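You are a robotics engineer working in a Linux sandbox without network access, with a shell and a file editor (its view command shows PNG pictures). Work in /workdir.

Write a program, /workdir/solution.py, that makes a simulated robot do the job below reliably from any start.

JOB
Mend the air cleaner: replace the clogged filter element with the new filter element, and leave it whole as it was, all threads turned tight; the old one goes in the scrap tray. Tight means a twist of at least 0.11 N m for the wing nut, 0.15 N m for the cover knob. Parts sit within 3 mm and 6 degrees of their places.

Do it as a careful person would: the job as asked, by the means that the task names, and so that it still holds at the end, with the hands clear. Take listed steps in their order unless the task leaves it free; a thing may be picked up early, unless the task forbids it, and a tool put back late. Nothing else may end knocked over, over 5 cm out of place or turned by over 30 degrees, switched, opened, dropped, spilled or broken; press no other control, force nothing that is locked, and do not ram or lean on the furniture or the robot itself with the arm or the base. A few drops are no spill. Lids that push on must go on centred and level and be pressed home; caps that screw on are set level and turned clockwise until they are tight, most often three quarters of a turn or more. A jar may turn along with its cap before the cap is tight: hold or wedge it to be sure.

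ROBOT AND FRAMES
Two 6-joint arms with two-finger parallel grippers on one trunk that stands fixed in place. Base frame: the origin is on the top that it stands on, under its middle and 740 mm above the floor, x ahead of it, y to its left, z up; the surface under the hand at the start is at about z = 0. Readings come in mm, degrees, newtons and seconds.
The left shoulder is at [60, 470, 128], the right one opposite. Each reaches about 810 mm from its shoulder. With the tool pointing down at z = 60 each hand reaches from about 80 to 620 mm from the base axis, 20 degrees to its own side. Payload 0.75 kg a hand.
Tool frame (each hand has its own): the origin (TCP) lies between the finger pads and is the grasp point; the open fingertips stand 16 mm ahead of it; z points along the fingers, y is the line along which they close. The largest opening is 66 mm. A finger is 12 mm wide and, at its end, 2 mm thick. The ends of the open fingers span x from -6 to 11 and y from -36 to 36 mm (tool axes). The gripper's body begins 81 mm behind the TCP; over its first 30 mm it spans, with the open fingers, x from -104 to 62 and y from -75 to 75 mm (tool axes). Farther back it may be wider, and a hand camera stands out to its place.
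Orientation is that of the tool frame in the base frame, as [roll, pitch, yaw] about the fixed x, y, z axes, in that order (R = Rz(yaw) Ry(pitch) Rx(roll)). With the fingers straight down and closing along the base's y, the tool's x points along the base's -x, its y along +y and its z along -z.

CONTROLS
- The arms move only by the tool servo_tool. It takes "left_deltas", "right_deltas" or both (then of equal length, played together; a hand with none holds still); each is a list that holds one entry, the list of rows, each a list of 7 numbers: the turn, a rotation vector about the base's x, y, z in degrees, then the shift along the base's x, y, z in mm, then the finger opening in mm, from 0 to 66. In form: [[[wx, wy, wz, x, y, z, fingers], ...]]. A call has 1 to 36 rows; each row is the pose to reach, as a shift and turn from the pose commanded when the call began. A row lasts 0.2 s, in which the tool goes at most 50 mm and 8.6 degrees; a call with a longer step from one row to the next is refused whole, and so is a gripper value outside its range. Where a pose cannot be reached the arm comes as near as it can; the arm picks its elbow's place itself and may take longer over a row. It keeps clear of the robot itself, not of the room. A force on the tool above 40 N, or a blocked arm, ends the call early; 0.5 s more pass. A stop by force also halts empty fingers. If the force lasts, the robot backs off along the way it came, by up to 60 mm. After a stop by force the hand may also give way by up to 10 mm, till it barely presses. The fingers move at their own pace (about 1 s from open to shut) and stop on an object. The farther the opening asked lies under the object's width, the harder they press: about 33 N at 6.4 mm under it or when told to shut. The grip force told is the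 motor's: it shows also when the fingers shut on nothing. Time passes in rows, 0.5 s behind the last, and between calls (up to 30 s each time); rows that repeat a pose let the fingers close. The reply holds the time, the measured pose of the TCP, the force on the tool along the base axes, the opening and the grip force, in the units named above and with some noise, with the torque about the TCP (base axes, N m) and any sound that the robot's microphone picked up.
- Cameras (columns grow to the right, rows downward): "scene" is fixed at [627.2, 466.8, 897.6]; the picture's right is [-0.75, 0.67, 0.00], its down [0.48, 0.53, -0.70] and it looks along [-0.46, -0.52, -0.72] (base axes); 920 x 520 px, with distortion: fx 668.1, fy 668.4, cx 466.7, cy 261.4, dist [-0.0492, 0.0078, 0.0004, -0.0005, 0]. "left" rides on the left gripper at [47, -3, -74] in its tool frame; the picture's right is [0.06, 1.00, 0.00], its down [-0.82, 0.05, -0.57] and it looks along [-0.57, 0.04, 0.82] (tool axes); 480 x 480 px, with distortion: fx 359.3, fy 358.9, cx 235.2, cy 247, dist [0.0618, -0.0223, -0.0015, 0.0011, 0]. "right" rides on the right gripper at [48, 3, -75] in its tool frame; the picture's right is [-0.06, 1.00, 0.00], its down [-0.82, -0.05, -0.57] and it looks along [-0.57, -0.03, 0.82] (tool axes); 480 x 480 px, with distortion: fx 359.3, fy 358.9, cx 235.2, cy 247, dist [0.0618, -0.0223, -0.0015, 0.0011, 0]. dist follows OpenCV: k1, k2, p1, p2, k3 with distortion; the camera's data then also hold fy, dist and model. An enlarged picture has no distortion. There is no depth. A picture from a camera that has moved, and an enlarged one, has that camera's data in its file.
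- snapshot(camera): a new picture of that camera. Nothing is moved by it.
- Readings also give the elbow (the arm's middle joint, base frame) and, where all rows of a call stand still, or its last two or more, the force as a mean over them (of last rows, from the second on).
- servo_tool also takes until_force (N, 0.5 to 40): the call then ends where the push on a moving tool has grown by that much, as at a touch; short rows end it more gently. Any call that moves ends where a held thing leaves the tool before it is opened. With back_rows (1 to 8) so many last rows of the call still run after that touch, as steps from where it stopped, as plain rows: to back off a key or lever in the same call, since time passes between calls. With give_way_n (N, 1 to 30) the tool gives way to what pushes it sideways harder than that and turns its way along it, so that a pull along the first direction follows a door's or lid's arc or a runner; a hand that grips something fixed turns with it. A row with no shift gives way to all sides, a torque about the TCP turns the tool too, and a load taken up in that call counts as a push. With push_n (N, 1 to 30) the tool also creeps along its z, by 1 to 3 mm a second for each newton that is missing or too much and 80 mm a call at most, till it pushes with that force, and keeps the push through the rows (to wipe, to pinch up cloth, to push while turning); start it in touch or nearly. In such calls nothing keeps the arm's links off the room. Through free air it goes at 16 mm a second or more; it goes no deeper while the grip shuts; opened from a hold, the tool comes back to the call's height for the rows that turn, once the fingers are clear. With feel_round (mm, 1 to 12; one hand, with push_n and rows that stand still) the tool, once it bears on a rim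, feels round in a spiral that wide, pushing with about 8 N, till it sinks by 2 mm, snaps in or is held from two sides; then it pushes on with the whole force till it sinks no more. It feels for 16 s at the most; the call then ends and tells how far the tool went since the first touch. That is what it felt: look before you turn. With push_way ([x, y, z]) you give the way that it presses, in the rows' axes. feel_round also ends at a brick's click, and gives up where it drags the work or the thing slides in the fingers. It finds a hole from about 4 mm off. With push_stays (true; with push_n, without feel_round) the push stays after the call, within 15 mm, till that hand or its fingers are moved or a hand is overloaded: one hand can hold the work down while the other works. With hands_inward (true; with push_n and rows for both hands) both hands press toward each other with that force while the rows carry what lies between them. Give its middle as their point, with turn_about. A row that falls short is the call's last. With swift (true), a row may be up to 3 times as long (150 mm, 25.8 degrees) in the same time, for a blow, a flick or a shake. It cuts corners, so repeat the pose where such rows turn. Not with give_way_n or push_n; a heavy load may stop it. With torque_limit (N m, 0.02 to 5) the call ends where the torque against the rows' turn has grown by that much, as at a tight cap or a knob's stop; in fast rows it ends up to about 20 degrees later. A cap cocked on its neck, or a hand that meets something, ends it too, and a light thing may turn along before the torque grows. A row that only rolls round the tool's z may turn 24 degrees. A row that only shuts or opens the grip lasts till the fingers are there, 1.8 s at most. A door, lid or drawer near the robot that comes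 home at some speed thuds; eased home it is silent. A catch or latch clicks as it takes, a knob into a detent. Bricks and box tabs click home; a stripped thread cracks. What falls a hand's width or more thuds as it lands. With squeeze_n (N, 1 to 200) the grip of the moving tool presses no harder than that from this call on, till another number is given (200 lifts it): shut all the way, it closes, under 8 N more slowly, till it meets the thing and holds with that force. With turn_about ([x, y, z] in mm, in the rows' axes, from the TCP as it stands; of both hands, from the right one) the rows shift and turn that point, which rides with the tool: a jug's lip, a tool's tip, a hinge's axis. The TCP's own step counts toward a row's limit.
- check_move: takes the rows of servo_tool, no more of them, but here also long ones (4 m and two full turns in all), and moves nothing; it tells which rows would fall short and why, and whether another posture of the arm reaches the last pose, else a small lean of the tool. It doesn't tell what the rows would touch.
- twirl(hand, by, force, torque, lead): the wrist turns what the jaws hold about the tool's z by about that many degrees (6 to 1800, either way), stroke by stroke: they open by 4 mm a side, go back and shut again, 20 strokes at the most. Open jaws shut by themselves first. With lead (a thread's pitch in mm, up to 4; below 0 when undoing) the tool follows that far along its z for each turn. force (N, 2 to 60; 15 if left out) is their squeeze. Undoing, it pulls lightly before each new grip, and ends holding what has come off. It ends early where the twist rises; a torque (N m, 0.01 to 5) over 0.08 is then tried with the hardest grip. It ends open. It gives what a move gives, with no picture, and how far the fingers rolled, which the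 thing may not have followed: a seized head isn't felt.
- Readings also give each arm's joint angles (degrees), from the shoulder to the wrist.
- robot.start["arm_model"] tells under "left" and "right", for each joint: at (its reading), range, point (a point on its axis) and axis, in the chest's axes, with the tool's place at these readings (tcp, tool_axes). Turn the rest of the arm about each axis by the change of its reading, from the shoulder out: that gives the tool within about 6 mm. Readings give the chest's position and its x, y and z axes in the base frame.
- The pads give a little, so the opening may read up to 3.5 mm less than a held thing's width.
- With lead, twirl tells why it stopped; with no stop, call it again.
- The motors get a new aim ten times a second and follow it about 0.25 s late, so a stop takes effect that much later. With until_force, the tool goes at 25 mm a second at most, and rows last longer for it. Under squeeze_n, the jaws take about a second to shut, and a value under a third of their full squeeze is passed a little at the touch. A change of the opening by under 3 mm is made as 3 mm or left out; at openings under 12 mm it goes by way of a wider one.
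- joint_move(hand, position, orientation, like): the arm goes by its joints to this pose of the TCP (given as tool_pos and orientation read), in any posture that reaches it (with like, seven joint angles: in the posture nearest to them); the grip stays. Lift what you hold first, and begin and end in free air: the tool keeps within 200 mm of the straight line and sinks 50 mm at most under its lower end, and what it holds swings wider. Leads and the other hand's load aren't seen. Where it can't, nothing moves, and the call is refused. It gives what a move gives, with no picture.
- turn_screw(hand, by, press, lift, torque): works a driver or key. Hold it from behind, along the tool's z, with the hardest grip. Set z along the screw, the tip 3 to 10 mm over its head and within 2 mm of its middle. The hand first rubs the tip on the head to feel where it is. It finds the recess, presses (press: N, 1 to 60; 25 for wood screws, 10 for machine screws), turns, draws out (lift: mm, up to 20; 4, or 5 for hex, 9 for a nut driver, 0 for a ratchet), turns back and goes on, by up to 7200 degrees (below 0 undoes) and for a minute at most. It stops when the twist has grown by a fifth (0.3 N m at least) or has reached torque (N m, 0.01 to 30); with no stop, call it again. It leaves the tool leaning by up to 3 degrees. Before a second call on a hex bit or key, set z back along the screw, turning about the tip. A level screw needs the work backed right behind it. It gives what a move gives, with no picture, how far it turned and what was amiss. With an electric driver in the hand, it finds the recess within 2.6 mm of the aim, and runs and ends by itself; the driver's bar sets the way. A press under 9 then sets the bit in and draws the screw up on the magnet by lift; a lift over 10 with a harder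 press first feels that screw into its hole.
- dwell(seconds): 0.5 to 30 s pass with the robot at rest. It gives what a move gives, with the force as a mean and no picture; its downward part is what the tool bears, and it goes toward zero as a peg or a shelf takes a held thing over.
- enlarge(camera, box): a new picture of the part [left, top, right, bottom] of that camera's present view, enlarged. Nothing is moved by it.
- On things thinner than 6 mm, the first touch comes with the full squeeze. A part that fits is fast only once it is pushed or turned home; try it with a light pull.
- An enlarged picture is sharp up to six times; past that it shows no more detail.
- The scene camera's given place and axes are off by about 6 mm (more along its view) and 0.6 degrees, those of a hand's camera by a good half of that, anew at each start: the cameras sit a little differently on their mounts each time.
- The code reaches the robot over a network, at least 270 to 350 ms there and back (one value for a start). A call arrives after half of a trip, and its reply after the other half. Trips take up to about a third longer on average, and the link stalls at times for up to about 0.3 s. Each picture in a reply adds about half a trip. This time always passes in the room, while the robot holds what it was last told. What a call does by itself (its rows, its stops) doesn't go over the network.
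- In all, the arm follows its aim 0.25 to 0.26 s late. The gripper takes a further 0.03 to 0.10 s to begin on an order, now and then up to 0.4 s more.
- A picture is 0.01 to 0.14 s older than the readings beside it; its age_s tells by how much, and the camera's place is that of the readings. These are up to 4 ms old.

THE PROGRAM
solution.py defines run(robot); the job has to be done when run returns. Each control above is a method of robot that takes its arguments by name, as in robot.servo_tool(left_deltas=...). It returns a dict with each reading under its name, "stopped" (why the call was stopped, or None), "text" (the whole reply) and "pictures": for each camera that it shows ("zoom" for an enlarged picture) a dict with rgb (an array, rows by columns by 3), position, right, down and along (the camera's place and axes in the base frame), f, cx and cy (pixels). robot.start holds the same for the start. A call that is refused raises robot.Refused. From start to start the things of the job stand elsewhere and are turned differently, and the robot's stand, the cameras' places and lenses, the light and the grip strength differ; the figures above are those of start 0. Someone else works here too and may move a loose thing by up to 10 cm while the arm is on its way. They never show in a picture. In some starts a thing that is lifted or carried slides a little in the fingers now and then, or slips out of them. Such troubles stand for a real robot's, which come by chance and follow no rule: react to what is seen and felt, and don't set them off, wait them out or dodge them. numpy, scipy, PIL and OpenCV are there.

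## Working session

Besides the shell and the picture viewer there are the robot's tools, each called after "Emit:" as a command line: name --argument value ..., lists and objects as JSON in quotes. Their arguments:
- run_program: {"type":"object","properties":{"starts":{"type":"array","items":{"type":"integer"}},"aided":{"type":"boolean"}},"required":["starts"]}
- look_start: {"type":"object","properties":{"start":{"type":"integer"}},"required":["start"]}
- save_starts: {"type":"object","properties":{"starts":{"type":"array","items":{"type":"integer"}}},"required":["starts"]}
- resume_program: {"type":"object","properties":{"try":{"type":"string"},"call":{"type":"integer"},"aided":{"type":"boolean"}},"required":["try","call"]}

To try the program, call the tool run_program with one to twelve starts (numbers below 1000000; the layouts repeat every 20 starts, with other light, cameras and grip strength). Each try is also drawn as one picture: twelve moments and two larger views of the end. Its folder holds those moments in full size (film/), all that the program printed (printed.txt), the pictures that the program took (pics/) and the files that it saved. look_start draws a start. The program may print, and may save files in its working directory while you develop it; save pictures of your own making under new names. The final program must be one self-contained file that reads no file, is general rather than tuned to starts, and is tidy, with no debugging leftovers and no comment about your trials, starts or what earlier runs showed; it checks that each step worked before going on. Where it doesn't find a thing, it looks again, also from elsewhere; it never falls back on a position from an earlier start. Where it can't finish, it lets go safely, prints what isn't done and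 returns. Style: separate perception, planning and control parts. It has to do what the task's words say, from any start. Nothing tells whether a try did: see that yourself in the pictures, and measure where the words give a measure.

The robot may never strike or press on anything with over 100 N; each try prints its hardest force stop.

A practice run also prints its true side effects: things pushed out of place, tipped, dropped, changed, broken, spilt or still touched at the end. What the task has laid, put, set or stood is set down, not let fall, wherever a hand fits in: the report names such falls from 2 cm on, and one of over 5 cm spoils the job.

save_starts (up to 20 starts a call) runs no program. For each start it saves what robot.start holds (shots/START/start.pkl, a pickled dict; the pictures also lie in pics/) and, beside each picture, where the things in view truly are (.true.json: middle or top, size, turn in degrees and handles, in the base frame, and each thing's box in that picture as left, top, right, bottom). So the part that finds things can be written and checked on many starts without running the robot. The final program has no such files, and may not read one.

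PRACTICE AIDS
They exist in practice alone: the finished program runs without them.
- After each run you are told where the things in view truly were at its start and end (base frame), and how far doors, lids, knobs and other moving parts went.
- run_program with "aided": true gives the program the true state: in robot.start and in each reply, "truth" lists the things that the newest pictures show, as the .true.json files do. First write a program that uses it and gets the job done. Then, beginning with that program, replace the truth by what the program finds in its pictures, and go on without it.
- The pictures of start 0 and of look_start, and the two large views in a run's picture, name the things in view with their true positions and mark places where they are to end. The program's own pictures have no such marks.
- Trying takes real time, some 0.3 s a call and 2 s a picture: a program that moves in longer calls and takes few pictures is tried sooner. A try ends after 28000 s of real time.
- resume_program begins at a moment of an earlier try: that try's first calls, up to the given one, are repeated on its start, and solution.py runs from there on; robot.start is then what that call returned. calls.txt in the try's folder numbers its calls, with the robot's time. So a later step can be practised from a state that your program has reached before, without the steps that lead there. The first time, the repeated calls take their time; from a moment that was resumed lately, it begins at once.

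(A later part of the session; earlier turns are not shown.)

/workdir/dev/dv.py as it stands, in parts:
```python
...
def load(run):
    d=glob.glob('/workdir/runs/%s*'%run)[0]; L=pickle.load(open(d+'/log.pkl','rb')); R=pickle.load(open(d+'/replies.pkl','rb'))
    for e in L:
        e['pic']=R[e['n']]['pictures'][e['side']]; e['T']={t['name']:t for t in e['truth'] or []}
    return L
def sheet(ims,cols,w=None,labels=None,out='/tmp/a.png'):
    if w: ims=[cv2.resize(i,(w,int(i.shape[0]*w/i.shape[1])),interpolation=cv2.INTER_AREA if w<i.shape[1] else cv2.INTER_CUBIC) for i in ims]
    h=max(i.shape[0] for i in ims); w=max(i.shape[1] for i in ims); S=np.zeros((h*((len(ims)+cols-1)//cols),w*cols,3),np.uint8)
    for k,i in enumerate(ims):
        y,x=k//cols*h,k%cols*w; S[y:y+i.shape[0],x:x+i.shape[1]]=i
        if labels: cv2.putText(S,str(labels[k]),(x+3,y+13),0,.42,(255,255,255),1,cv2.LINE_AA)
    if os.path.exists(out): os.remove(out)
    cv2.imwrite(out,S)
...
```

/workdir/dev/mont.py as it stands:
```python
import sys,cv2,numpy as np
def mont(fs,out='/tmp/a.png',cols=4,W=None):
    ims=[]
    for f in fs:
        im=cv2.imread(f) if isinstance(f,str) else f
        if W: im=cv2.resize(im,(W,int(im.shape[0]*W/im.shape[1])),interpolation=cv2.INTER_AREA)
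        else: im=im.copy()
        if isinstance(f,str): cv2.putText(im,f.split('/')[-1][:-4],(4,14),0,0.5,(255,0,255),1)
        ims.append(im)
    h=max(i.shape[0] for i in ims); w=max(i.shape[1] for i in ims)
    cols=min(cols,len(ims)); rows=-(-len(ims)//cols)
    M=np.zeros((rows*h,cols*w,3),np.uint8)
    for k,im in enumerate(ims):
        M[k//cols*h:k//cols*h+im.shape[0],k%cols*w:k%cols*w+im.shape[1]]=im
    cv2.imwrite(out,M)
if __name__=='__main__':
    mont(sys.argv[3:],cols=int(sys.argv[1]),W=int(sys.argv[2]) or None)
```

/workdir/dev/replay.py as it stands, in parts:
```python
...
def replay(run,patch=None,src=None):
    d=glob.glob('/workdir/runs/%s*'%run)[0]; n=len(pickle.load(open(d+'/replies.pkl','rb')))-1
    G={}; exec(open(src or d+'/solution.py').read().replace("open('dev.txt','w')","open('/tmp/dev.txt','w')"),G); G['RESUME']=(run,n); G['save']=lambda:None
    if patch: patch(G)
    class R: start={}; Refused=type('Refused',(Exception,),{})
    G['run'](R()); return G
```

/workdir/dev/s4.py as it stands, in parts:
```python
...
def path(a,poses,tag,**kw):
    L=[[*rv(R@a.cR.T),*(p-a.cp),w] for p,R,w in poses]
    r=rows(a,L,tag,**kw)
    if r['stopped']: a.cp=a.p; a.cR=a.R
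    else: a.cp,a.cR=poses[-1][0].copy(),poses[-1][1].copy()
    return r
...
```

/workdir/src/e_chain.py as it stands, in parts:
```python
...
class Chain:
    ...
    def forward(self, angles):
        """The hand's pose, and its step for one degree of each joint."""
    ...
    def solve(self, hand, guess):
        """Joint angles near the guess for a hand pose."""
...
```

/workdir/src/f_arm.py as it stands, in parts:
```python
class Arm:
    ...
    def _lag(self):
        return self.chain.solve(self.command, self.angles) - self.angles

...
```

View /workdir/runs/027_start6/film.png

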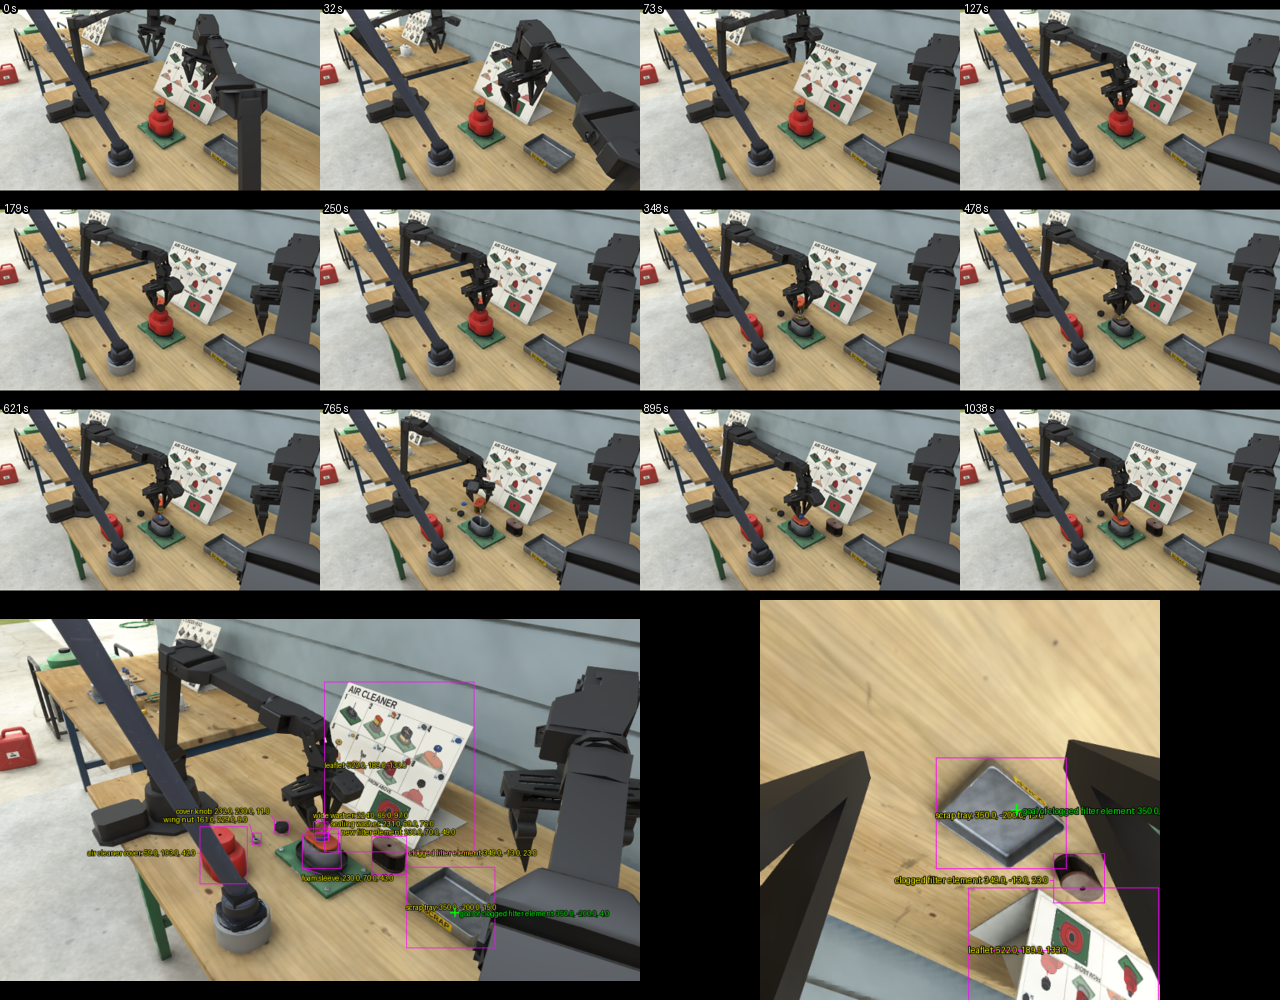

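```bash
cd /workdir && python dev/t_see.py 027 "wide washer" "" 18 > /dev/null; ls -la /tmp/a.png
```

```text
-rw-r--r-- 1 agent agent 1528823 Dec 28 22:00 /tmp/a.png
```

View /tmp/a.png

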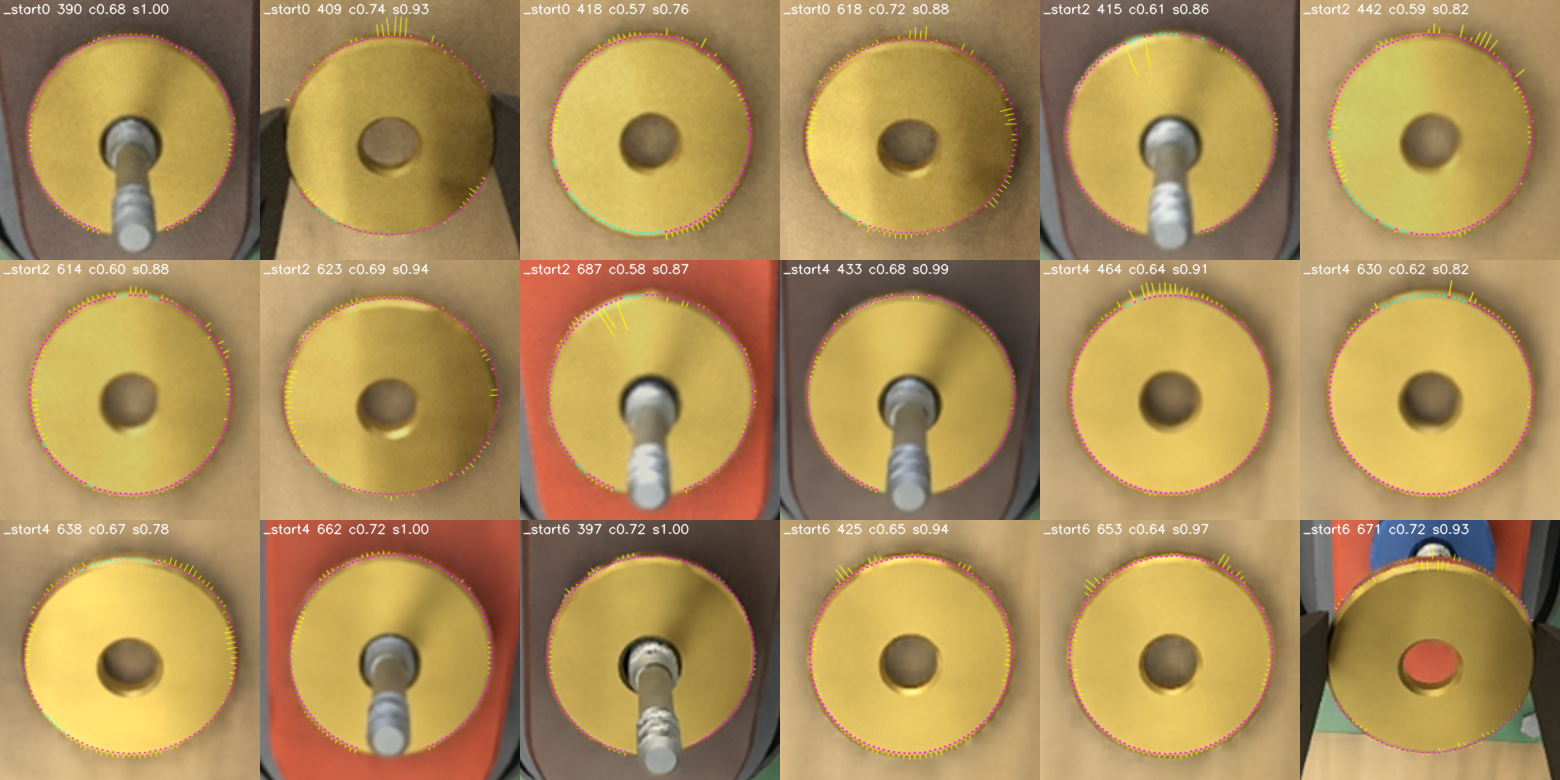

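```bash
cd /workdir && cat dev/replay.py dev/t_fric.py dev/t_band.py; cp solution.py old/sol027.py; for r in runs/027*; do echo $r; awk '/SEE.*see_held<slide_on/{if(n)print n,c,up; n=$2" "$3; c=0; up=0; z=999} /glide<slide_on/{c++; gsub(/\[/,"[ "); for(i=1;i<=NF;i++) if($i=="[") {zz=$(i+3)+0; break}; if(zz>z+2) up++; z=zz} END{print n,c,up}' $r/dev.txt; done
```

```text
import re,pickle,glob,numpy as np
def replay(run,patch=None,src=None):
    d=glob.glob('/workdir/runs/%s*'%run)[0]; n=len(pickle.load(open(d+'/replies.pkl','rb')))-1
    G={}; exec(open(src or d+'/solution.py').read().replace("open('dev.txt','w')","open('/tmp/dev.txt','w')"),G); G['RESUME']=(run,n); G['save']=lambda:None
    if patch: patch(G)
    class R: start={}; Refused=type('Refused',(Exception,),{})
    G['run'](R()); return G
from dv import *
for n in (0,4,11,12):
    L=pickle.load(open(f'runs/013_start{n}/log.pkl','rb')); S=L[0]['r']; G=[l for l in L if l['kind']=='go'][2:]; side=G[0]['side']; ch=Chain(S,side)
    r0=toolpose(S,side); E=inverse(downward(r0[:3,3],0))@r0
    print('start',n,side,'E',turn_vector(E[:3,:3]))
    for name,EE in (('down',np.eye(4)),('read',E)):
        err=np.array([ch.solve(g['read'],g['q1'])-ch.solve(g['target']@EE,g['q1']) for g in G]); way=np.array([g['way'] for g in G])
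        o=[]
        for j in range(6):
            A=np.c_[np.ones(len(G)),way[:,j]]; x=np.linalg.lstsq(A,err[:,j],rcond=None)[0]; o.append([*x,np.std(err[:,j]-A@x)])
        print(name,'bias',np.array(o)[:,0],'way',np.array(o)[:,1],'sd',np.array(o)[:,2])
    if n==4:
        for g,e in zip(G,err): print(g['hold'],(g['q1']-g['q0'])[:5],e[:5],g['way'][:5].astype(int),(g['q']-ch.solve(g['read'],g['q1']))[:5])
import sys,cv2; sys.path.insert(0,'/workdir/dev')
from replay import *
from scipy.optimize import least_squares
np.set_printoptions(precision=2,suppress=True,linewidth=200)
for r in sorted(glob.glob('/workdir/runs/%s*'%sys.argv[1])):
    D=[]
    def patch(G):
        A=G['Arm']; s0=A.step
        def step(a,shift):
            q0=a.angles; r=s0(a,shift)
            if abs(shift[2])<12: D.append((a.angles-q0,a._lag()+a.angles-q0,np.sign(G['heading_of'](a.hand))*(a.hand[2,3]>140)))
            return r
        A.step=step
    replay(r.split('/')[-1],patch); dq=np.array([d[0] for d in D]); x=np.array([d[1] for d in D]); h=np.array([d[2] for d in D]); m=h!=0
    o=[]
    for j in range(6):
        def f(p): u=x[m,j]-p[0]-p[2]*h[m]; return np.sign(u)*np.logaddexp(0,(abs(u)-p[1])/.05)*.05-dq[m,j]
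        s=least_squares(f,[np.median(x[m,j]),.2,0],loss='soft_l1',f_scale=.1); o.append([*s.x,np.std(s.fun),np.std(dq[m,j])])
    print(r[-11:],'\n',np.array(o).T)
runs/027_start0
new filter 28 2
sealing washer 24 1
runs/027_start2
new filter 19 0
sealing washer 17 0
wide washer 53 10
wing nut 23 4
runs/027_start4
new filter 17 0
sealing washer 13 0
wide washer 13 0
wing nut 9 0
cover see_held<slide_on 8 0
cover knob 3 0
runs/027_start6
new filter 51 6
sealing washer 38 6
wide washer 92 17
```

```bash
cd /workdir && ls runs/027_start4 && cat > dev/t_rec.py <<'E'
"""replay runs and record joint data of each play: t_rec.py RUN"""
import sys,cv2; sys.path.insert(0,'/workdir/dev')
from replay import *
for r in sorted(glob.glob('/workdir/runs/%s*'%sys.argv[1])):
    D=[]
    def patch(G):
        A=G['Arm']; p0=A.play
        def play(a,rows,**o):
            q0=a.angles; aim0=a._lag()+a.angles; aims=[a.chain.solve(x,q0) for x in rows] if len(rows)<8 else None
            r=p0(a,rows,**o)
            D.append(dict(n=a.robot.n,side=a.side,q0=q0,aim0=aim0,q=a.angles,aim=a._lag()+a.angles,aims=aims,rows=len(rows),by=G['callers'](4,('step','_follow','play')),F=a.force,T=a.torque,hand=a.hand,part=a.part and a.part.name,stopped=a.stopped,sag=a.sag,strain=a.strain,J=a.chain.forward(a.angles)[1],t=a.robot.t))
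            return r
        A.play=play
    replay(r.split('/')[-1],patch); pickle.dump(D,open(r+'/joints.pkl','wb')); print(r,len(D))
E
time (python dev/t_rec.py 027_start4 & python dev/t_rec.py 027_start6; wait; python dev/t_rec.py 027_start0 & python dev/t_rec.py 027_start2; wait)
```

```text
bench.pkl
calls.txt
dev.txt
film
film.png
log.pkl
pics
printed.txt
replies.pkl
solution.py
/workdir/runs/027_start6 701
/workdir/runs/027_start4 936
/workdir/runs/027_start2 788
/workdir/runs/027_start0 559
real	1m14.391s
user	2m18.085s
sys	0m0.753s
```

```bash
cd /workdir && cat > dev/t_plot.py <<'E'
from dv import *
rows=[]
for r in sorted(glob.glob('/workdir/runs/%s*'%sys.argv[1])):
    D=pickle.load(open(r+'/joints.pkl','rb')); side=D[100]['side']
    D=[d for d in D if d['side']==side and d['rows']==1 and ('glide' in d['by'] or 'hover' in d['by']) and not d['stopped']]
    ims=[]
    for j in range(6):
        im=np.full((260,260,3),255,np.uint8); S=40 if j in(1,2,4) else 110
        for k in np.arange(-3,3.1,0.5):
            cv2.line(im,(0,int(130-k*S)),(260,int(130-k*S)),(220,220,220) if k else (0,0,0)); cv2.line(im,(int(130+k*S),0),(int(130+k*S),260),(220,220,220) if k else (0,0,0))
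        for d in D:
            x=d['aim'][j]-d['q0'][j]; y=d['q'][j]-d['q0'][j]
            free='hover' in d['by'] or d['hand'][2,3]>140 or 40<d['hand'][2,3]<60
            cv2.circle(im,(int(130+x*S),int(130-y*S)),1,(0,0,255) if free else (255,120,0),-1)
        ims.append(im)
    rows+=ims
sheet(rows,6)
E
python dev/t_plot.py 027
```

```text
(no output)
```

View /tmp/a.png

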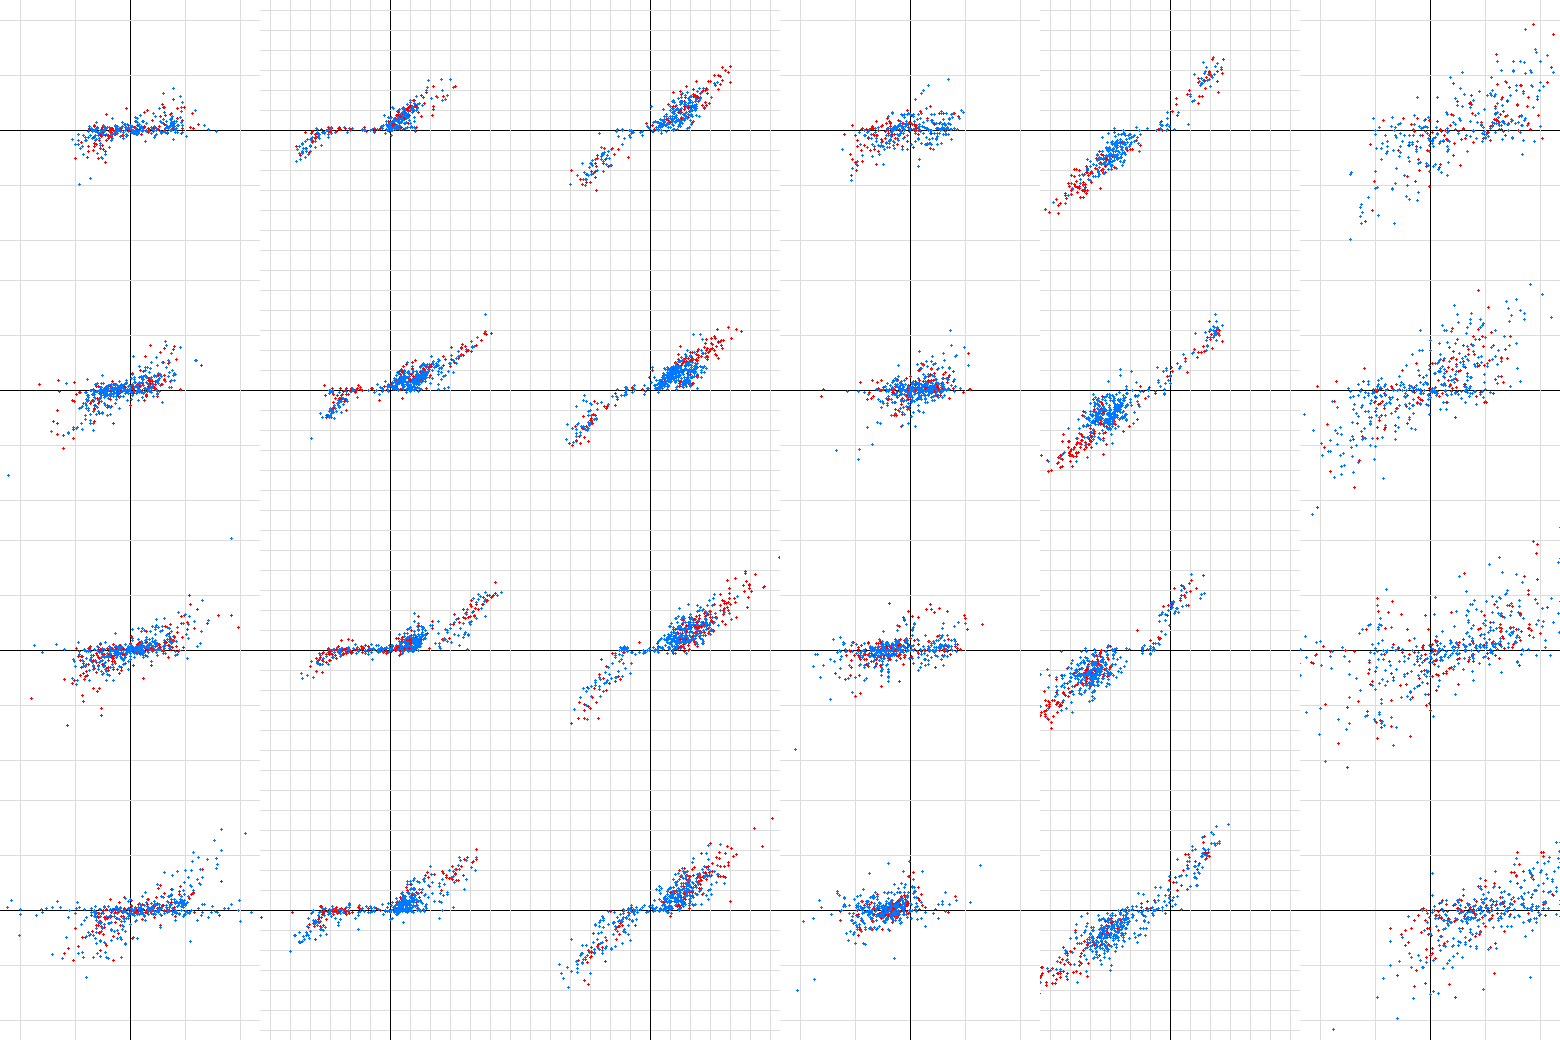

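```bash
cd /workdir && n=$(grep -n 'SEE new filter element see_held<slide_on' runs/027_start6/dev.txt | head -1 | cut -d: -f1); sed -n "$n,$((n+53))p" runs/027_start6/dev.txt | cut -c1-170 | sed 's/ l glide<slide_on<install//'
```

```text
SEE new filter element see_held<slide_on c0.97 s0.91 v0.98 [226. 70. 85.] moved [ 0.1 0.7 -0.3 -0.7 -0. 0. ] ERR [ 0.6 1.4 -2. ] yaw -0.1 tilt 0.8/0
531 t779 [227.8 67.2 134.9] h-90 tl0.0 lag [ 0.1 -0.7 -0.6] F [-4 8 0] Tz 0.05 w 44.7  
532 t780 [228.1 67.1 131.6] h-90 tl0.2 lag [ 0. 0.2 -0.7] F [ 1 -1 3] Tz 0.03 w 44.7  
533 t781 [226.2 67.1 128.9] h-90 tl0.2 lag [ 0.3 -0.1 -0.5] F [ 0 -1 3] Tz 0.01 w 44.7  
534 t782 [226.5 66.8 127.1] h-90 tl0.3 lag [ 0.3 0.3 -0.8] F [-2 6 3] Tz -0.02 w 45.0  
535 t783 [226.5 66.8 127.1] h-90 tl0.3 lag [ 0.4 0.5 -1.1] F [-2 3 8] Tz 0.05 w 44.7  
536 t784 [226.2 68.6 135.4] h-89 tl0.6 lag [-1.2 -0.8 -0.4] F [ 1 -3 -6] Tz -0.01 w 44.7  
537 t785 [226. 69.6 132.7] h-90 tl0.7 lag [ 0.5 -0.3 -0.7] F [ 0 -2 3] Tz -0.01 w 44.7  
538 t786 [227.3 66.4 130. ] h-90 tl0.7 lag [ 0.1 -0.4 -1. ] F [-3 10 -3] Tz -0.04 w 44.7  
539 t787 [226.6 67.8 127.1] h-90 tl0.9 lag [-1.4 0.4 -1.2] F [ 5 -12 0] Tz -0.01 w 44.7  
540 t788 [226.7 67.7 127. ] h-90 tl0.7 lag [ 0.3 0.7 -1.5] F [ 2 -5 11] Tz 0.06 w 45.0  
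541 t790 [227.1 66.3 133.2] h-90 tl0.9 lag [ 0.1 -0.4 -0.9] F [-5 10 -3] Tz -0.01 w 44.7  
542 t791 [227.2 65.9 135.5] h-89 tl1.0 lag [-1.1 -0.3 -0.9] F [ 0 1 -6] Tz -0.02 w 44.7  
543 t792 [227.9 66.7 133.4] h-90 tl1.0 lag [ 0.2 0.2 -0.9] F [ 0 -2 3] Tz 0.03 w 44.7  
544 t793 [228.2 66.5 130. ] h-90 tl0.9 lag [ 0.2 0.1 -0.8] F [1 0 3] Tz 0.01 w 44.7  
545 t794 [228. 66.2 126.5] h-90 tl0.9 lag [ 0.2 0.2 -0.9] F [2 0 5] Tz 0.0 w 44.7  
546 t795 [228.3 66.6 123.3] h-89 tl1.0 lag [ 0.1 0.3 -1.1] F [0 2 5] Tz 0.01 w 44.7  
547 t796 [228.3 66.7 120.3] h-89 tl0.9 lag [ 0.2 0.2 -1.1] F [ 1 -1 4] Tz -0.01 w 44.7  
548 t797 [228.7 66.7 117.3] h-89 tl1.1 lag [ 0. 0.5 -1.4] F [1 3 4] Tz 0.06 w 44.7  
549 t798 [228.4 67. 114.2] h-89 tl1.0 lag [ 0.2 0.3 -1.3] F [2 1 4] Tz 0.03 w 44.7  
550 t799 [228.6 66.2 110.8] h-90 tl1.1 lag [ 0. 0.5 -1.5] F [1 3 6] Tz 0.07 w 45.0  
551 t800 [228.8 66.3 109. ] h-89 tl0.9 lag [-0. 0.7 -1.6] F [2 1 7] Tz -0.01 w 45.0  
552 t801 [229. 66.1 106.7] h-89 tl0.7 lag [ 0.2 0.7 -1.6] F [1 2 9] Tz -0.01 w 45.2  
553 t802 [229.4 69.5 107.4] h-90 tl1.4 lag [-1.9 0.3 -0.6] F [ 2 -5 -8] Tz -0.06 w 45.2  
554 t803 [228.5 66.7 118.6] h-90 tl1.0 lag [-1.6 0.1 -1. ] F [ 2 -2 -6] Tz -0.06 w 45.0  
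555 t804 [229.9 67.7 118. ] h-90 tl0.8 lag [-1.4 0.8 -1.2] F [ 4 -11 0] Tz 0.03 w 44.7  
556 t805 [228.5 68.8 116.3] h-89 tl1.1 lag [-1.4 0.9 -1.6] F [ 4 -10 0] Tz -0.02 w 44.7  
557 t806 [227.9 68.5 112.1] h-90 tl0.8 lag [ 0.2 0.4 -1. ] F [1 0 3] Tz 0.02 w 44.7  
558 t808 [228. 68.9 107.8] h-90 tl0.7 lag [ 0.2 0.2 -0.8] F [ 1 -3 4] Tz -0.01 w 45.0  
559 t809 [228.3 68.8 104.7] h-89 tl0.6 lag [ 0.3 0.2 -0.8] F [0 0 5] Tz -0.05 w 45.0  
560 t810 [227.6 68.1 100.9] h-90 tl0.4 lag [ 0.4 -0. -0.5] F [ 0 -3 7] Tz 0.04 w 45.0  
561 t811 [227.9 67.8 97.3] h-90 tl0.4 lag [ 0.3 0. -0.5] F [0 1 3] Tz 0.0 w 45.0  
562 t812 [227.9 68.4 93.2] h-90 tl0.9 lag [ 0. 0.4 -1. ] F [-1 3 8] Tz -0.08 w 45.0  
563 t813 [227.6 66.1 98.8] h-89 tl0.7 lag [-1.4 -0.3 -0.5] F [ 2 0 -5] Tz 0.0 w 44.7  
564 t814 [227.3 67.9 99.5] h-89 tl0.7 lag [-1.4 0.1 -0. ] F [ 7 -15 -2] Tz 0.05 w 44.7  
565 t816 [227.4 68.1 100.5] h-89 tl0.7 lag [-1.4 -0.8 -0. ] F [ 4 -3 -7] Tz -0.04 w 44.7  
566 t816 [227.5 67.6 102.3] h-89 tl0.7 lag [-0.4 -0.6 -0.2] F [ 1 2 -2] Tz -0.05 w 44.7  
567 t818 [227.5 67.4 100.6] h-90 tl0.6 lag [ 0.2 0.3 -0.8] F [ 2 -2 4] Tz 0.05 w 44.7  
568 t819 [227.6 67.1 98. ] h-89 tl0.6 lag [ 0.1 0.4 -0.9] F [1 0 4] Tz -0.02 w 44.7  
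569 t820 [227.3 67.7 95. ] h-90 tl0.6 lag [ 0.3 0.2 -0.7] F [ 2 -1 4] Tz 0.01 w 44.7  
570 t821 [227.4 67.5 93.1] h-89 tl0.5 lag [ 0.5 0.2 -0.6] F [ 3 -2 4] Tz 0.04 w 45.0  
571 t822 [227.4 67. 90. ] h-89 tl0.5 lag [ 0.3 0.4 -0.7] F [4 1 4] Tz -0.02 w 45.0  
572 t823 [227.3 67.1 87.6] h-90 tl0.5 lag [ 0.3 0.4 -0.8] F [3 0 6] Tz 0.02 w 45.0  
573 t824 [226.8 67. 84.9] h-90 tl0.5 lag [ 0.4 0.3 -0.6] F [ 4 -1 8] Tz -0.01 w 45.0  
574 t825 [228.8 66.4 92.7] h-90 tl0.8 lag [-1.5 -0.5 -0.7] F [ 0 -4 -7] Tz -0.02 w 44.7  
575 t826 [229.4 65.9 90.3] h-89 tl0.5 lag [ 0.2 0.1 -0.5] F [ 0 -1 3] Tz 0.01 w 44.7  
576 t827 [228.6 66.1 86. ] h-90 tl0.9 lag [-0.1 0.3 -0.9] F [ 1 -2 4] Tz 0.04 w 44.7  
577 t828 [228.3 66.5 84.3] h-90 tl0.9 lag [ 0.1 0.2 -1. ] F [ 1 -1 4] Tz -0.01 w 44.7  
578 t829 [229. 66.1 82.9] h-90 tl0.8 lag [ 0.2 0.4 -1.2] F [ 0 -1 3] Tz 0.0 w 45.0  
579 t830 [228.9 66.3 80.9] h-89 tl0.7 lag [ 0.2 0.4 -1.2] F [-1 -1 4] Tz -0.01 w 45.5  
580 t832 [228.5 65.8 76.8] h-90 tl0.6 lag [ 0.2 0.2 -0.9] F [ 0 -1 3] Tz 0.06 w 45.2  
581 t833 [228.4 65.8 74.5] h-90 tl0.6 lag [ 0.2 0.3 -1. ] F [ 0 -1 4] Tz 0.03 w 45.2  
582 t834 l relax<release<install [228.6 65.2 77. ] h-90 tl0.7 lag [-0.6 0.2 -1. ] F [-2 7 -2] Tz 0.04 w 45.2  
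583 t835 l grip<release<install [228.5 65. 77.3] h-90 tl0.7 lag [-0.6 0.3 -1.2] F [-2 4 -1] Tz -0.03 w 54.1  
```

```bash
cd /workdir && n=$(grep -n 'SEE wing nut see_held<slide_on' runs/027_start2/dev.txt | head -1 | cut -d: -f1); sed -n "$n,$((n+30))p" runs/027_start2/dev.txt | cut -c1-170 | sed 's/ r glide<slide_on<install//';  n=$(grep -n 'SEE sealing washer see_held<slide_on' runs/027_start6/dev.txt | head -1 | cut -d: -f1); sed -n "$n,$((n+40))p" runs/027_start6/dev.txt | cut -c1-170 | sed 's/ l glide<slide_on<install//'
```

```text
SEE wing nut see_held<slide_on c0.80 s0.85 v0.95 [ 123. -108.7 130.6] moved [ 0.4 -1.4 0.5 -0.4 -0.2 0.5] ERR [ 0.2 -1.4 1.2] yaw 0.7 tilt 0.5/0
709 t922 [ 122.1 -107.6 141.9] h106 tl0.1 lag [ 0.4 0.3 -0.7] F [1 2 4] Tz 0.04 w 15.2  
710 t923 [ 121.4 -107.7 138.4] h106 tl0.1 lag [ 0.3 0.4 -0.8] F [1 1 4] Tz 0.03 w 15.2  
711 t924 [ 122.7 -108.1 134.1] h106 tl0.2 lag [ 0.4 0.3 -0.7] F [0 1 4] Tz 0.01 w 15.2  
712 t925 [ 122.5 -107.9 133.3] h106 tl0.1 lag [ 0.5 0.6 -1.2] F [ 1 1 13] Tz 0.01 w 15.4  
713 t926 [ 119.7 -107.8 135.1] h106 tl0.3 lag [-0.9 -0.7 -0.3] F [ 1 -1 -6] Tz -0.05 w 15.2  
714 t927 [ 122.6 -108.2 140.3] h107 tl0.4 lag [-0.9 -0.7 -0.4] F [-1 0 -8] Tz 0.03 w 15.2  
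715 t928 [ 120.9 -107.7 140.6] h107 tl0.4 lag [-0.5 -0.8 -0.6] F [ 0 -1 -5] Tz 0.04 w 15.2  
716 t929 [ 120.8 -106. 142. ] h106 tl0.3 lag [-0.8 -0.6 -0.7] F [ 0 0 -5] Tz -0.07 w 15.2  
717 t930 [ 121.6 -107.4 138.4] h106 tl0.4 lag [-0.6 0.2 -0.6] F [ 1 11 2] Tz 0.03 w 15.2  
718 t931 [ 121.1 -107.2 133.7] h107 tl0.3 lag [ 0.5 0.3 -0.8] F [1 1 9] Tz -0.01 w 15.2  
719 t932 [ 122.3 -110. 136. ] h106 tl0.4 lag [-0.9 -0.6 -0.5] F [ 0 1 -6] Tz 0.01 w 15.2  
720 t933 [ 121.7 -110.1 140.5] h106 tl0.2 lag [-0.6 -1.1 0. ] F [ 0 0 -7] Tz -0.02 w 15.2  
721 t934 [ 121.7 -109. 139.7] h107 tl0.3 lag [ 0.5 -0.9 -0.2] F [-2 -9 -4] Tz 0.01 w 15.2  
722 t935 [ 121.5 -108.9 142.6] h106 tl0.3 lag [-0.9 -0.6 -0.5] F [-1 1 -6] Tz 0.0 w 15.2  
723 t936 [ 121.8 -108.8 136.8] h106 tl0.5 lag [ 0.4 0.3 -0.7] F [1 2 4] Tz -0.01 w 15.2  
724 t937 [ 121.8 -109.1 133. ] h106 tl0.4 lag [ 0.1 0.4 -0.9] F [1 4 3] Tz 0.02 w 15.2  
725 t938 [ 121.7 -109.2 128.1] h106 tl0.3 lag [ 0.5 0. -0.4] F [1 1 2] Tz -0.01 w 15.2  
726 t939 [ 121.5 -109.2 124.2] h106 tl0.3 lag [ 0.3 0.2 -0.8] F [0 3 4] Tz 0.0 w 15.2  
727 t940 [ 121.6 -109.3 121.4] h106 tl0.3 lag [ 0.5 0.1 -0.7] F [0 2 5] Tz 0.01 w 15.2  
728 t941 [ 121.8 -108.9 118.6] h106 tl0.3 lag [ 0.4 0.3 -0.8] F [-1 1 4] Tz 0.01 w 15.2  
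729 t942 [ 121.6 -109.4 114.6] h106 tl0.3 lag [ 0.3 0.2 -0.9] F [0 2 4] Tz 0.02 w 15.2  
730 t943 [ 121.7 -108.8 112. ] h106 tl0.2 lag [ 0.3 0.3 -1. ] F [0 2 4] Tz -0.01 w 15.2  
731 t944 [ 121.4 -108.8 109.6] h106 tl0.3 lag [ 0.3 0.5 -1.3] F [ 1 2 10] Tz 0.03 w 15.2  
732 t951 r roll<screw_tight<install [ 121.9 -106.8 109. ] h-73 tl0.4 lag [-0.2 0.7 -1.2] F [1 6 7] Tz 0.07 w 15.2  
733 t952 r relax<release<screw_tight [ 122. -106.8 109.1] h-73 tl0.4 lag [-0. -0. -0.6] F [ 0 -3 -6] Tz 0.08 w 15.2  
734 t954 r grip<release<screw_tight [ 121.4 -108.1 108.9] h-73 tl0.4 lag [-0. -0. -1.1] F [-1 -5 -1] Tz 0.01 w 50.1  
735 t957 r travel<grasp_to_turn<screw_tight [ 121.5 -109.2 118.6] h106 tl0.3 lag [-0.8 -0.7 -0.3] F [ 0 3 -5] Tz 0.0 w 50.1  
SEE wing nut see_on_stud<grasp_to_turn c0.87 s0.98 v0.66 [ 122.1 -109.3 92.5] moved [ 0.4 -1.1 2.6 -0.1 0.4 12.4] ERR [ 0.5 -1.1 1.1] yaw 0.4 tilt 0.4/0
737 t958 r grip<grasp_to_turn<screw_tight [ 122. -109.4 120. ] h106 tl0.2 lag [-0.6 -0.7 -0.4] F [ 1 -2 -6] Tz -0.05 w 23.2  
738 t960 r glide<grasp_to_turn<screw_tight [ 121.3 -109.3 113.1] h103 tl0.4 lag [ 0.5 0. -0.6] F [1 2 4] Tz -0.02 w 23.2  
SEE sealing washer see_held<slide_on c0.86 s1.00 v0.95 [227.9 68.6 126.3] moved [ 0.1 -0.4 -1.3 -1.8 0. 0.7] ERR [-0.4 0.8 -0.7] yaw 0.0 tilt 1.8/0
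607 t866 [229.7 68.2 140.5] h-89 tl0.4 lag [-0.1 0.6 -1. ] F [0 0 4] Tz -0.03 w 26.3  
608 t867 [228. 67.2 137.2] h-89 tl0.5 lag [ 0.1 0.5 -0.7] F [1 0 3] Tz 0.03 w 26.3  
609 t868 [228.2 67.4 133.5] h-89 tl0.9 lag [-0.1 0.7 -1. ] F [ 1 -1 5] Tz 0.07 w 26.3  
610 t870 [228.1 68.7 130.1] h-89 tl1.2 lag [ 0.2 0.3 -0.8] F [0 0 3] Tz 0.01 w 26.5  
611 t871 [228.1 68.8 125.7] h-89 tl1.7 lag [ 0. -0.3 -1. ] F [-3 10 -2] Tz -0.02 w 27.3  
612 t872 [228.5 68. 122.7] h-89 tl1.8 lag [ 0.1 0.4 -1. ] F [0 3 3] Tz 0.01 w 27.3  
613 t873 [228.2 68.1 120.6] h-89 tl1.9 lag [ 0.1 0.6 -1.3] F [ 1 -1 4] Tz 0.03 w 27.3  
614 t874 [228.6 67.6 117.5] h-89 tl1.8 lag [ 0.1 0.5 -1.2] F [0 0 4] Tz 0.01 w 27.3  
615 t875 [228.7 67.8 113.9] h-89 tl1.8 lag [ 0.1 0.5 -1.1] F [1 0 3] Tz -0.01 w 27.3  
616 t876 [228.1 67.9 110.6] h-89 tl1.9 lag [ 0.1 0.6 -1.3] F [1 0 5] Tz 0.04 w 27.3  
617 t877 [227.9 68.4 107.5] h-90 tl1.8 lag [ 0.3 0.3 -1.1] F [ 0 -1 4] Tz 0.04 w 27.3  
618 t878 [228.6 67.9 107.2] h-89 tl1.6 lag [ 0.5 0.5 -1.3] F [-1 4 7] Tz 0.04 w 27.3  
619 t880 [229.7 67.5 102. ] h-90 tl1.8 lag [ 0.1 0.6 -1.2] F [0 2 5] Tz 0.04 w 27.3  
620 t881 [229.4 68.3 100.3] h-89 tl1.9 lag [ 0.1 0.7 -1.5] F [ 3 -5 10] Tz 0.01 w 27.3  
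621 t882 [229. 68.4 102.6] h-89 tl2.0 lag [-1.6 -0.2 -0.5] F [ 5 -9 -2] Tz 0.01 w 27.3  
622 t883 [228.8 68. 105.6] h-89 tl1.6 lag [-1.5 -0.6 0.3] F [ 5 -6 -7] Tz -0.05 w 27.3  
623 t884 [228.1 69. 108.6] h-89 tl2.1 lag [-1.7 -0.1 -0.6] F [ 4 -5 -7] Tz 0.03 w 27.3  
624 t885 [228.3 69.6 106.1] h-89 tl1.7 lag [ 0.6 -0. -0.4] F [ 3 -7 8] Tz 0.02 w 27.3  
625 t886 [228.2 68.2 111.3] h-89 tl2.0 lag [ 0. -0.6 -0.5] F [-3 8 -2] Tz -0.05 w 27.3  
626 t888 [228.2 67.8 113. ] h-89 tl1.9 lag [ 0.3 -1. -0.2] F [-4 11 -2] Tz -0.01 w 27.3  
627 t888 [229.1 67.1 113.8] h-89 tl2.1 lag [ 0.1 -0.7 -0.5] F [-4 12 -3] Tz 0.0 w 27.3  
628 t890 [228.4 68.3 107.2] h-89 tl2.0 lag [ 0.3 -0.2 -0.4] F [ 0 -2 3] Tz -0.01 w 27.3  
629 t891 [228.9 68.2 105.7] h-89 tl2.2 lag [ 0.4 -0.4 -1.1] F [-4 12 3] Tz 0.01 w 27.3  
630 t892 [229.6 67.7 101.5] h-89 tl2.0 lag [ 0.5 -0.2 -0.6] F [2 0 6] Tz -0.01 w 27.3  
631 t893 [229.5 67.9 99.7] h-89 tl2.2 lag [ 0.4 0.1 -1.2] F [1 1 7] Tz 0.01 w 27.3  
632 t894 [229.9 68.3 98.8] h-89 tl2.2 lag [ 0.7 0.1 -1.4] F [0 4 9] Tz 0.05 w 27.3  
633 t895 [229.7 68.3 99.3] h-90 tl2.2 lag [-1.7 -0.3 -0.2] F [ 3 -9 -6] Tz -0.02 w 27.3  
634 t896 [229.3 68.6 105.9] h-89 tl1.8 lag [-1.5 -0.5 0.1] F [ 3 -6 -9] Tz -0.08 w 27.3  
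635 t897 [229. 69.5 109.5] h-89 tl1.7 lag [-1.2 -0. -0.4] F [ 4 -11 -3] Tz -0.03 w 27.3  
636 t898 [228.7 70.4 104.7] h-90 tl1.5 lag [ 0.5 -0.2 -0.3] F [0 0 4] Tz 0.05 w 27.0  
637 t899 [229.1 69.4 101. ] h-89 tl1.9 lag [ 0.2 -0.6 -0.9] F [-2 9 0] Tz -0.01 w 26.8  
638 t900 [229.5 69.2 97.8] h-89 tl1.8 lag [ 0.3 0. -0.6] F [1 1 4] Tz 0.03 w 26.8  
639 t901 [229.7 69.2 94.5] h-90 tl2.1 lag [ 0.1 0.3 -1. ] F [ 0 -1 4] Tz 0.02 w 26.8  
640 t902 [229.6 69.3 92.1] h-90 tl1.9 lag [ 0.3 0.1 -0.8] F [ 1 -2 4] Tz 0.02 w 26.8  
641 t903 [229.4 68.9 90.6] h-89 tl1.7 lag [ 0.4 0.2 -0.8] F [ 0 -3 6] Tz -0.02 w 26.8  
642 t904 [229.6 68.7 89.3] h-89 tl1.6 lag [ 0.5 0.1 -0.6] F [ 1 -2 6] Tz 0.04 w 26.8  
643 t905 [229.7 68.7 89. ] h-89 tl1.6 lag [ 0.5 0.5 -1.1] F [ 1 -2 7] Tz 0.08 w 26.8  
644 t906 [229.9 68.8 88.4] h-89 tl1.5 lag [ 0.6 0.5 -1. ] F [ 2 -3 12] Tz 0.02 w 26.8  
645 t908 l relax<release<install [229.8 68.7 88.3] h-89 tl1.5 lag [-0.6 0.2 -0.8] F [ 3 -7 2] Tz 0.02 w 26.8  
646 t909 l grip<release<install [229.7 69.1 88.1] h-89 tl1.6 lag [-0.6 0.2 -0.9] F [ 3 -7 0] Tz 0.01 w 43.7  
```

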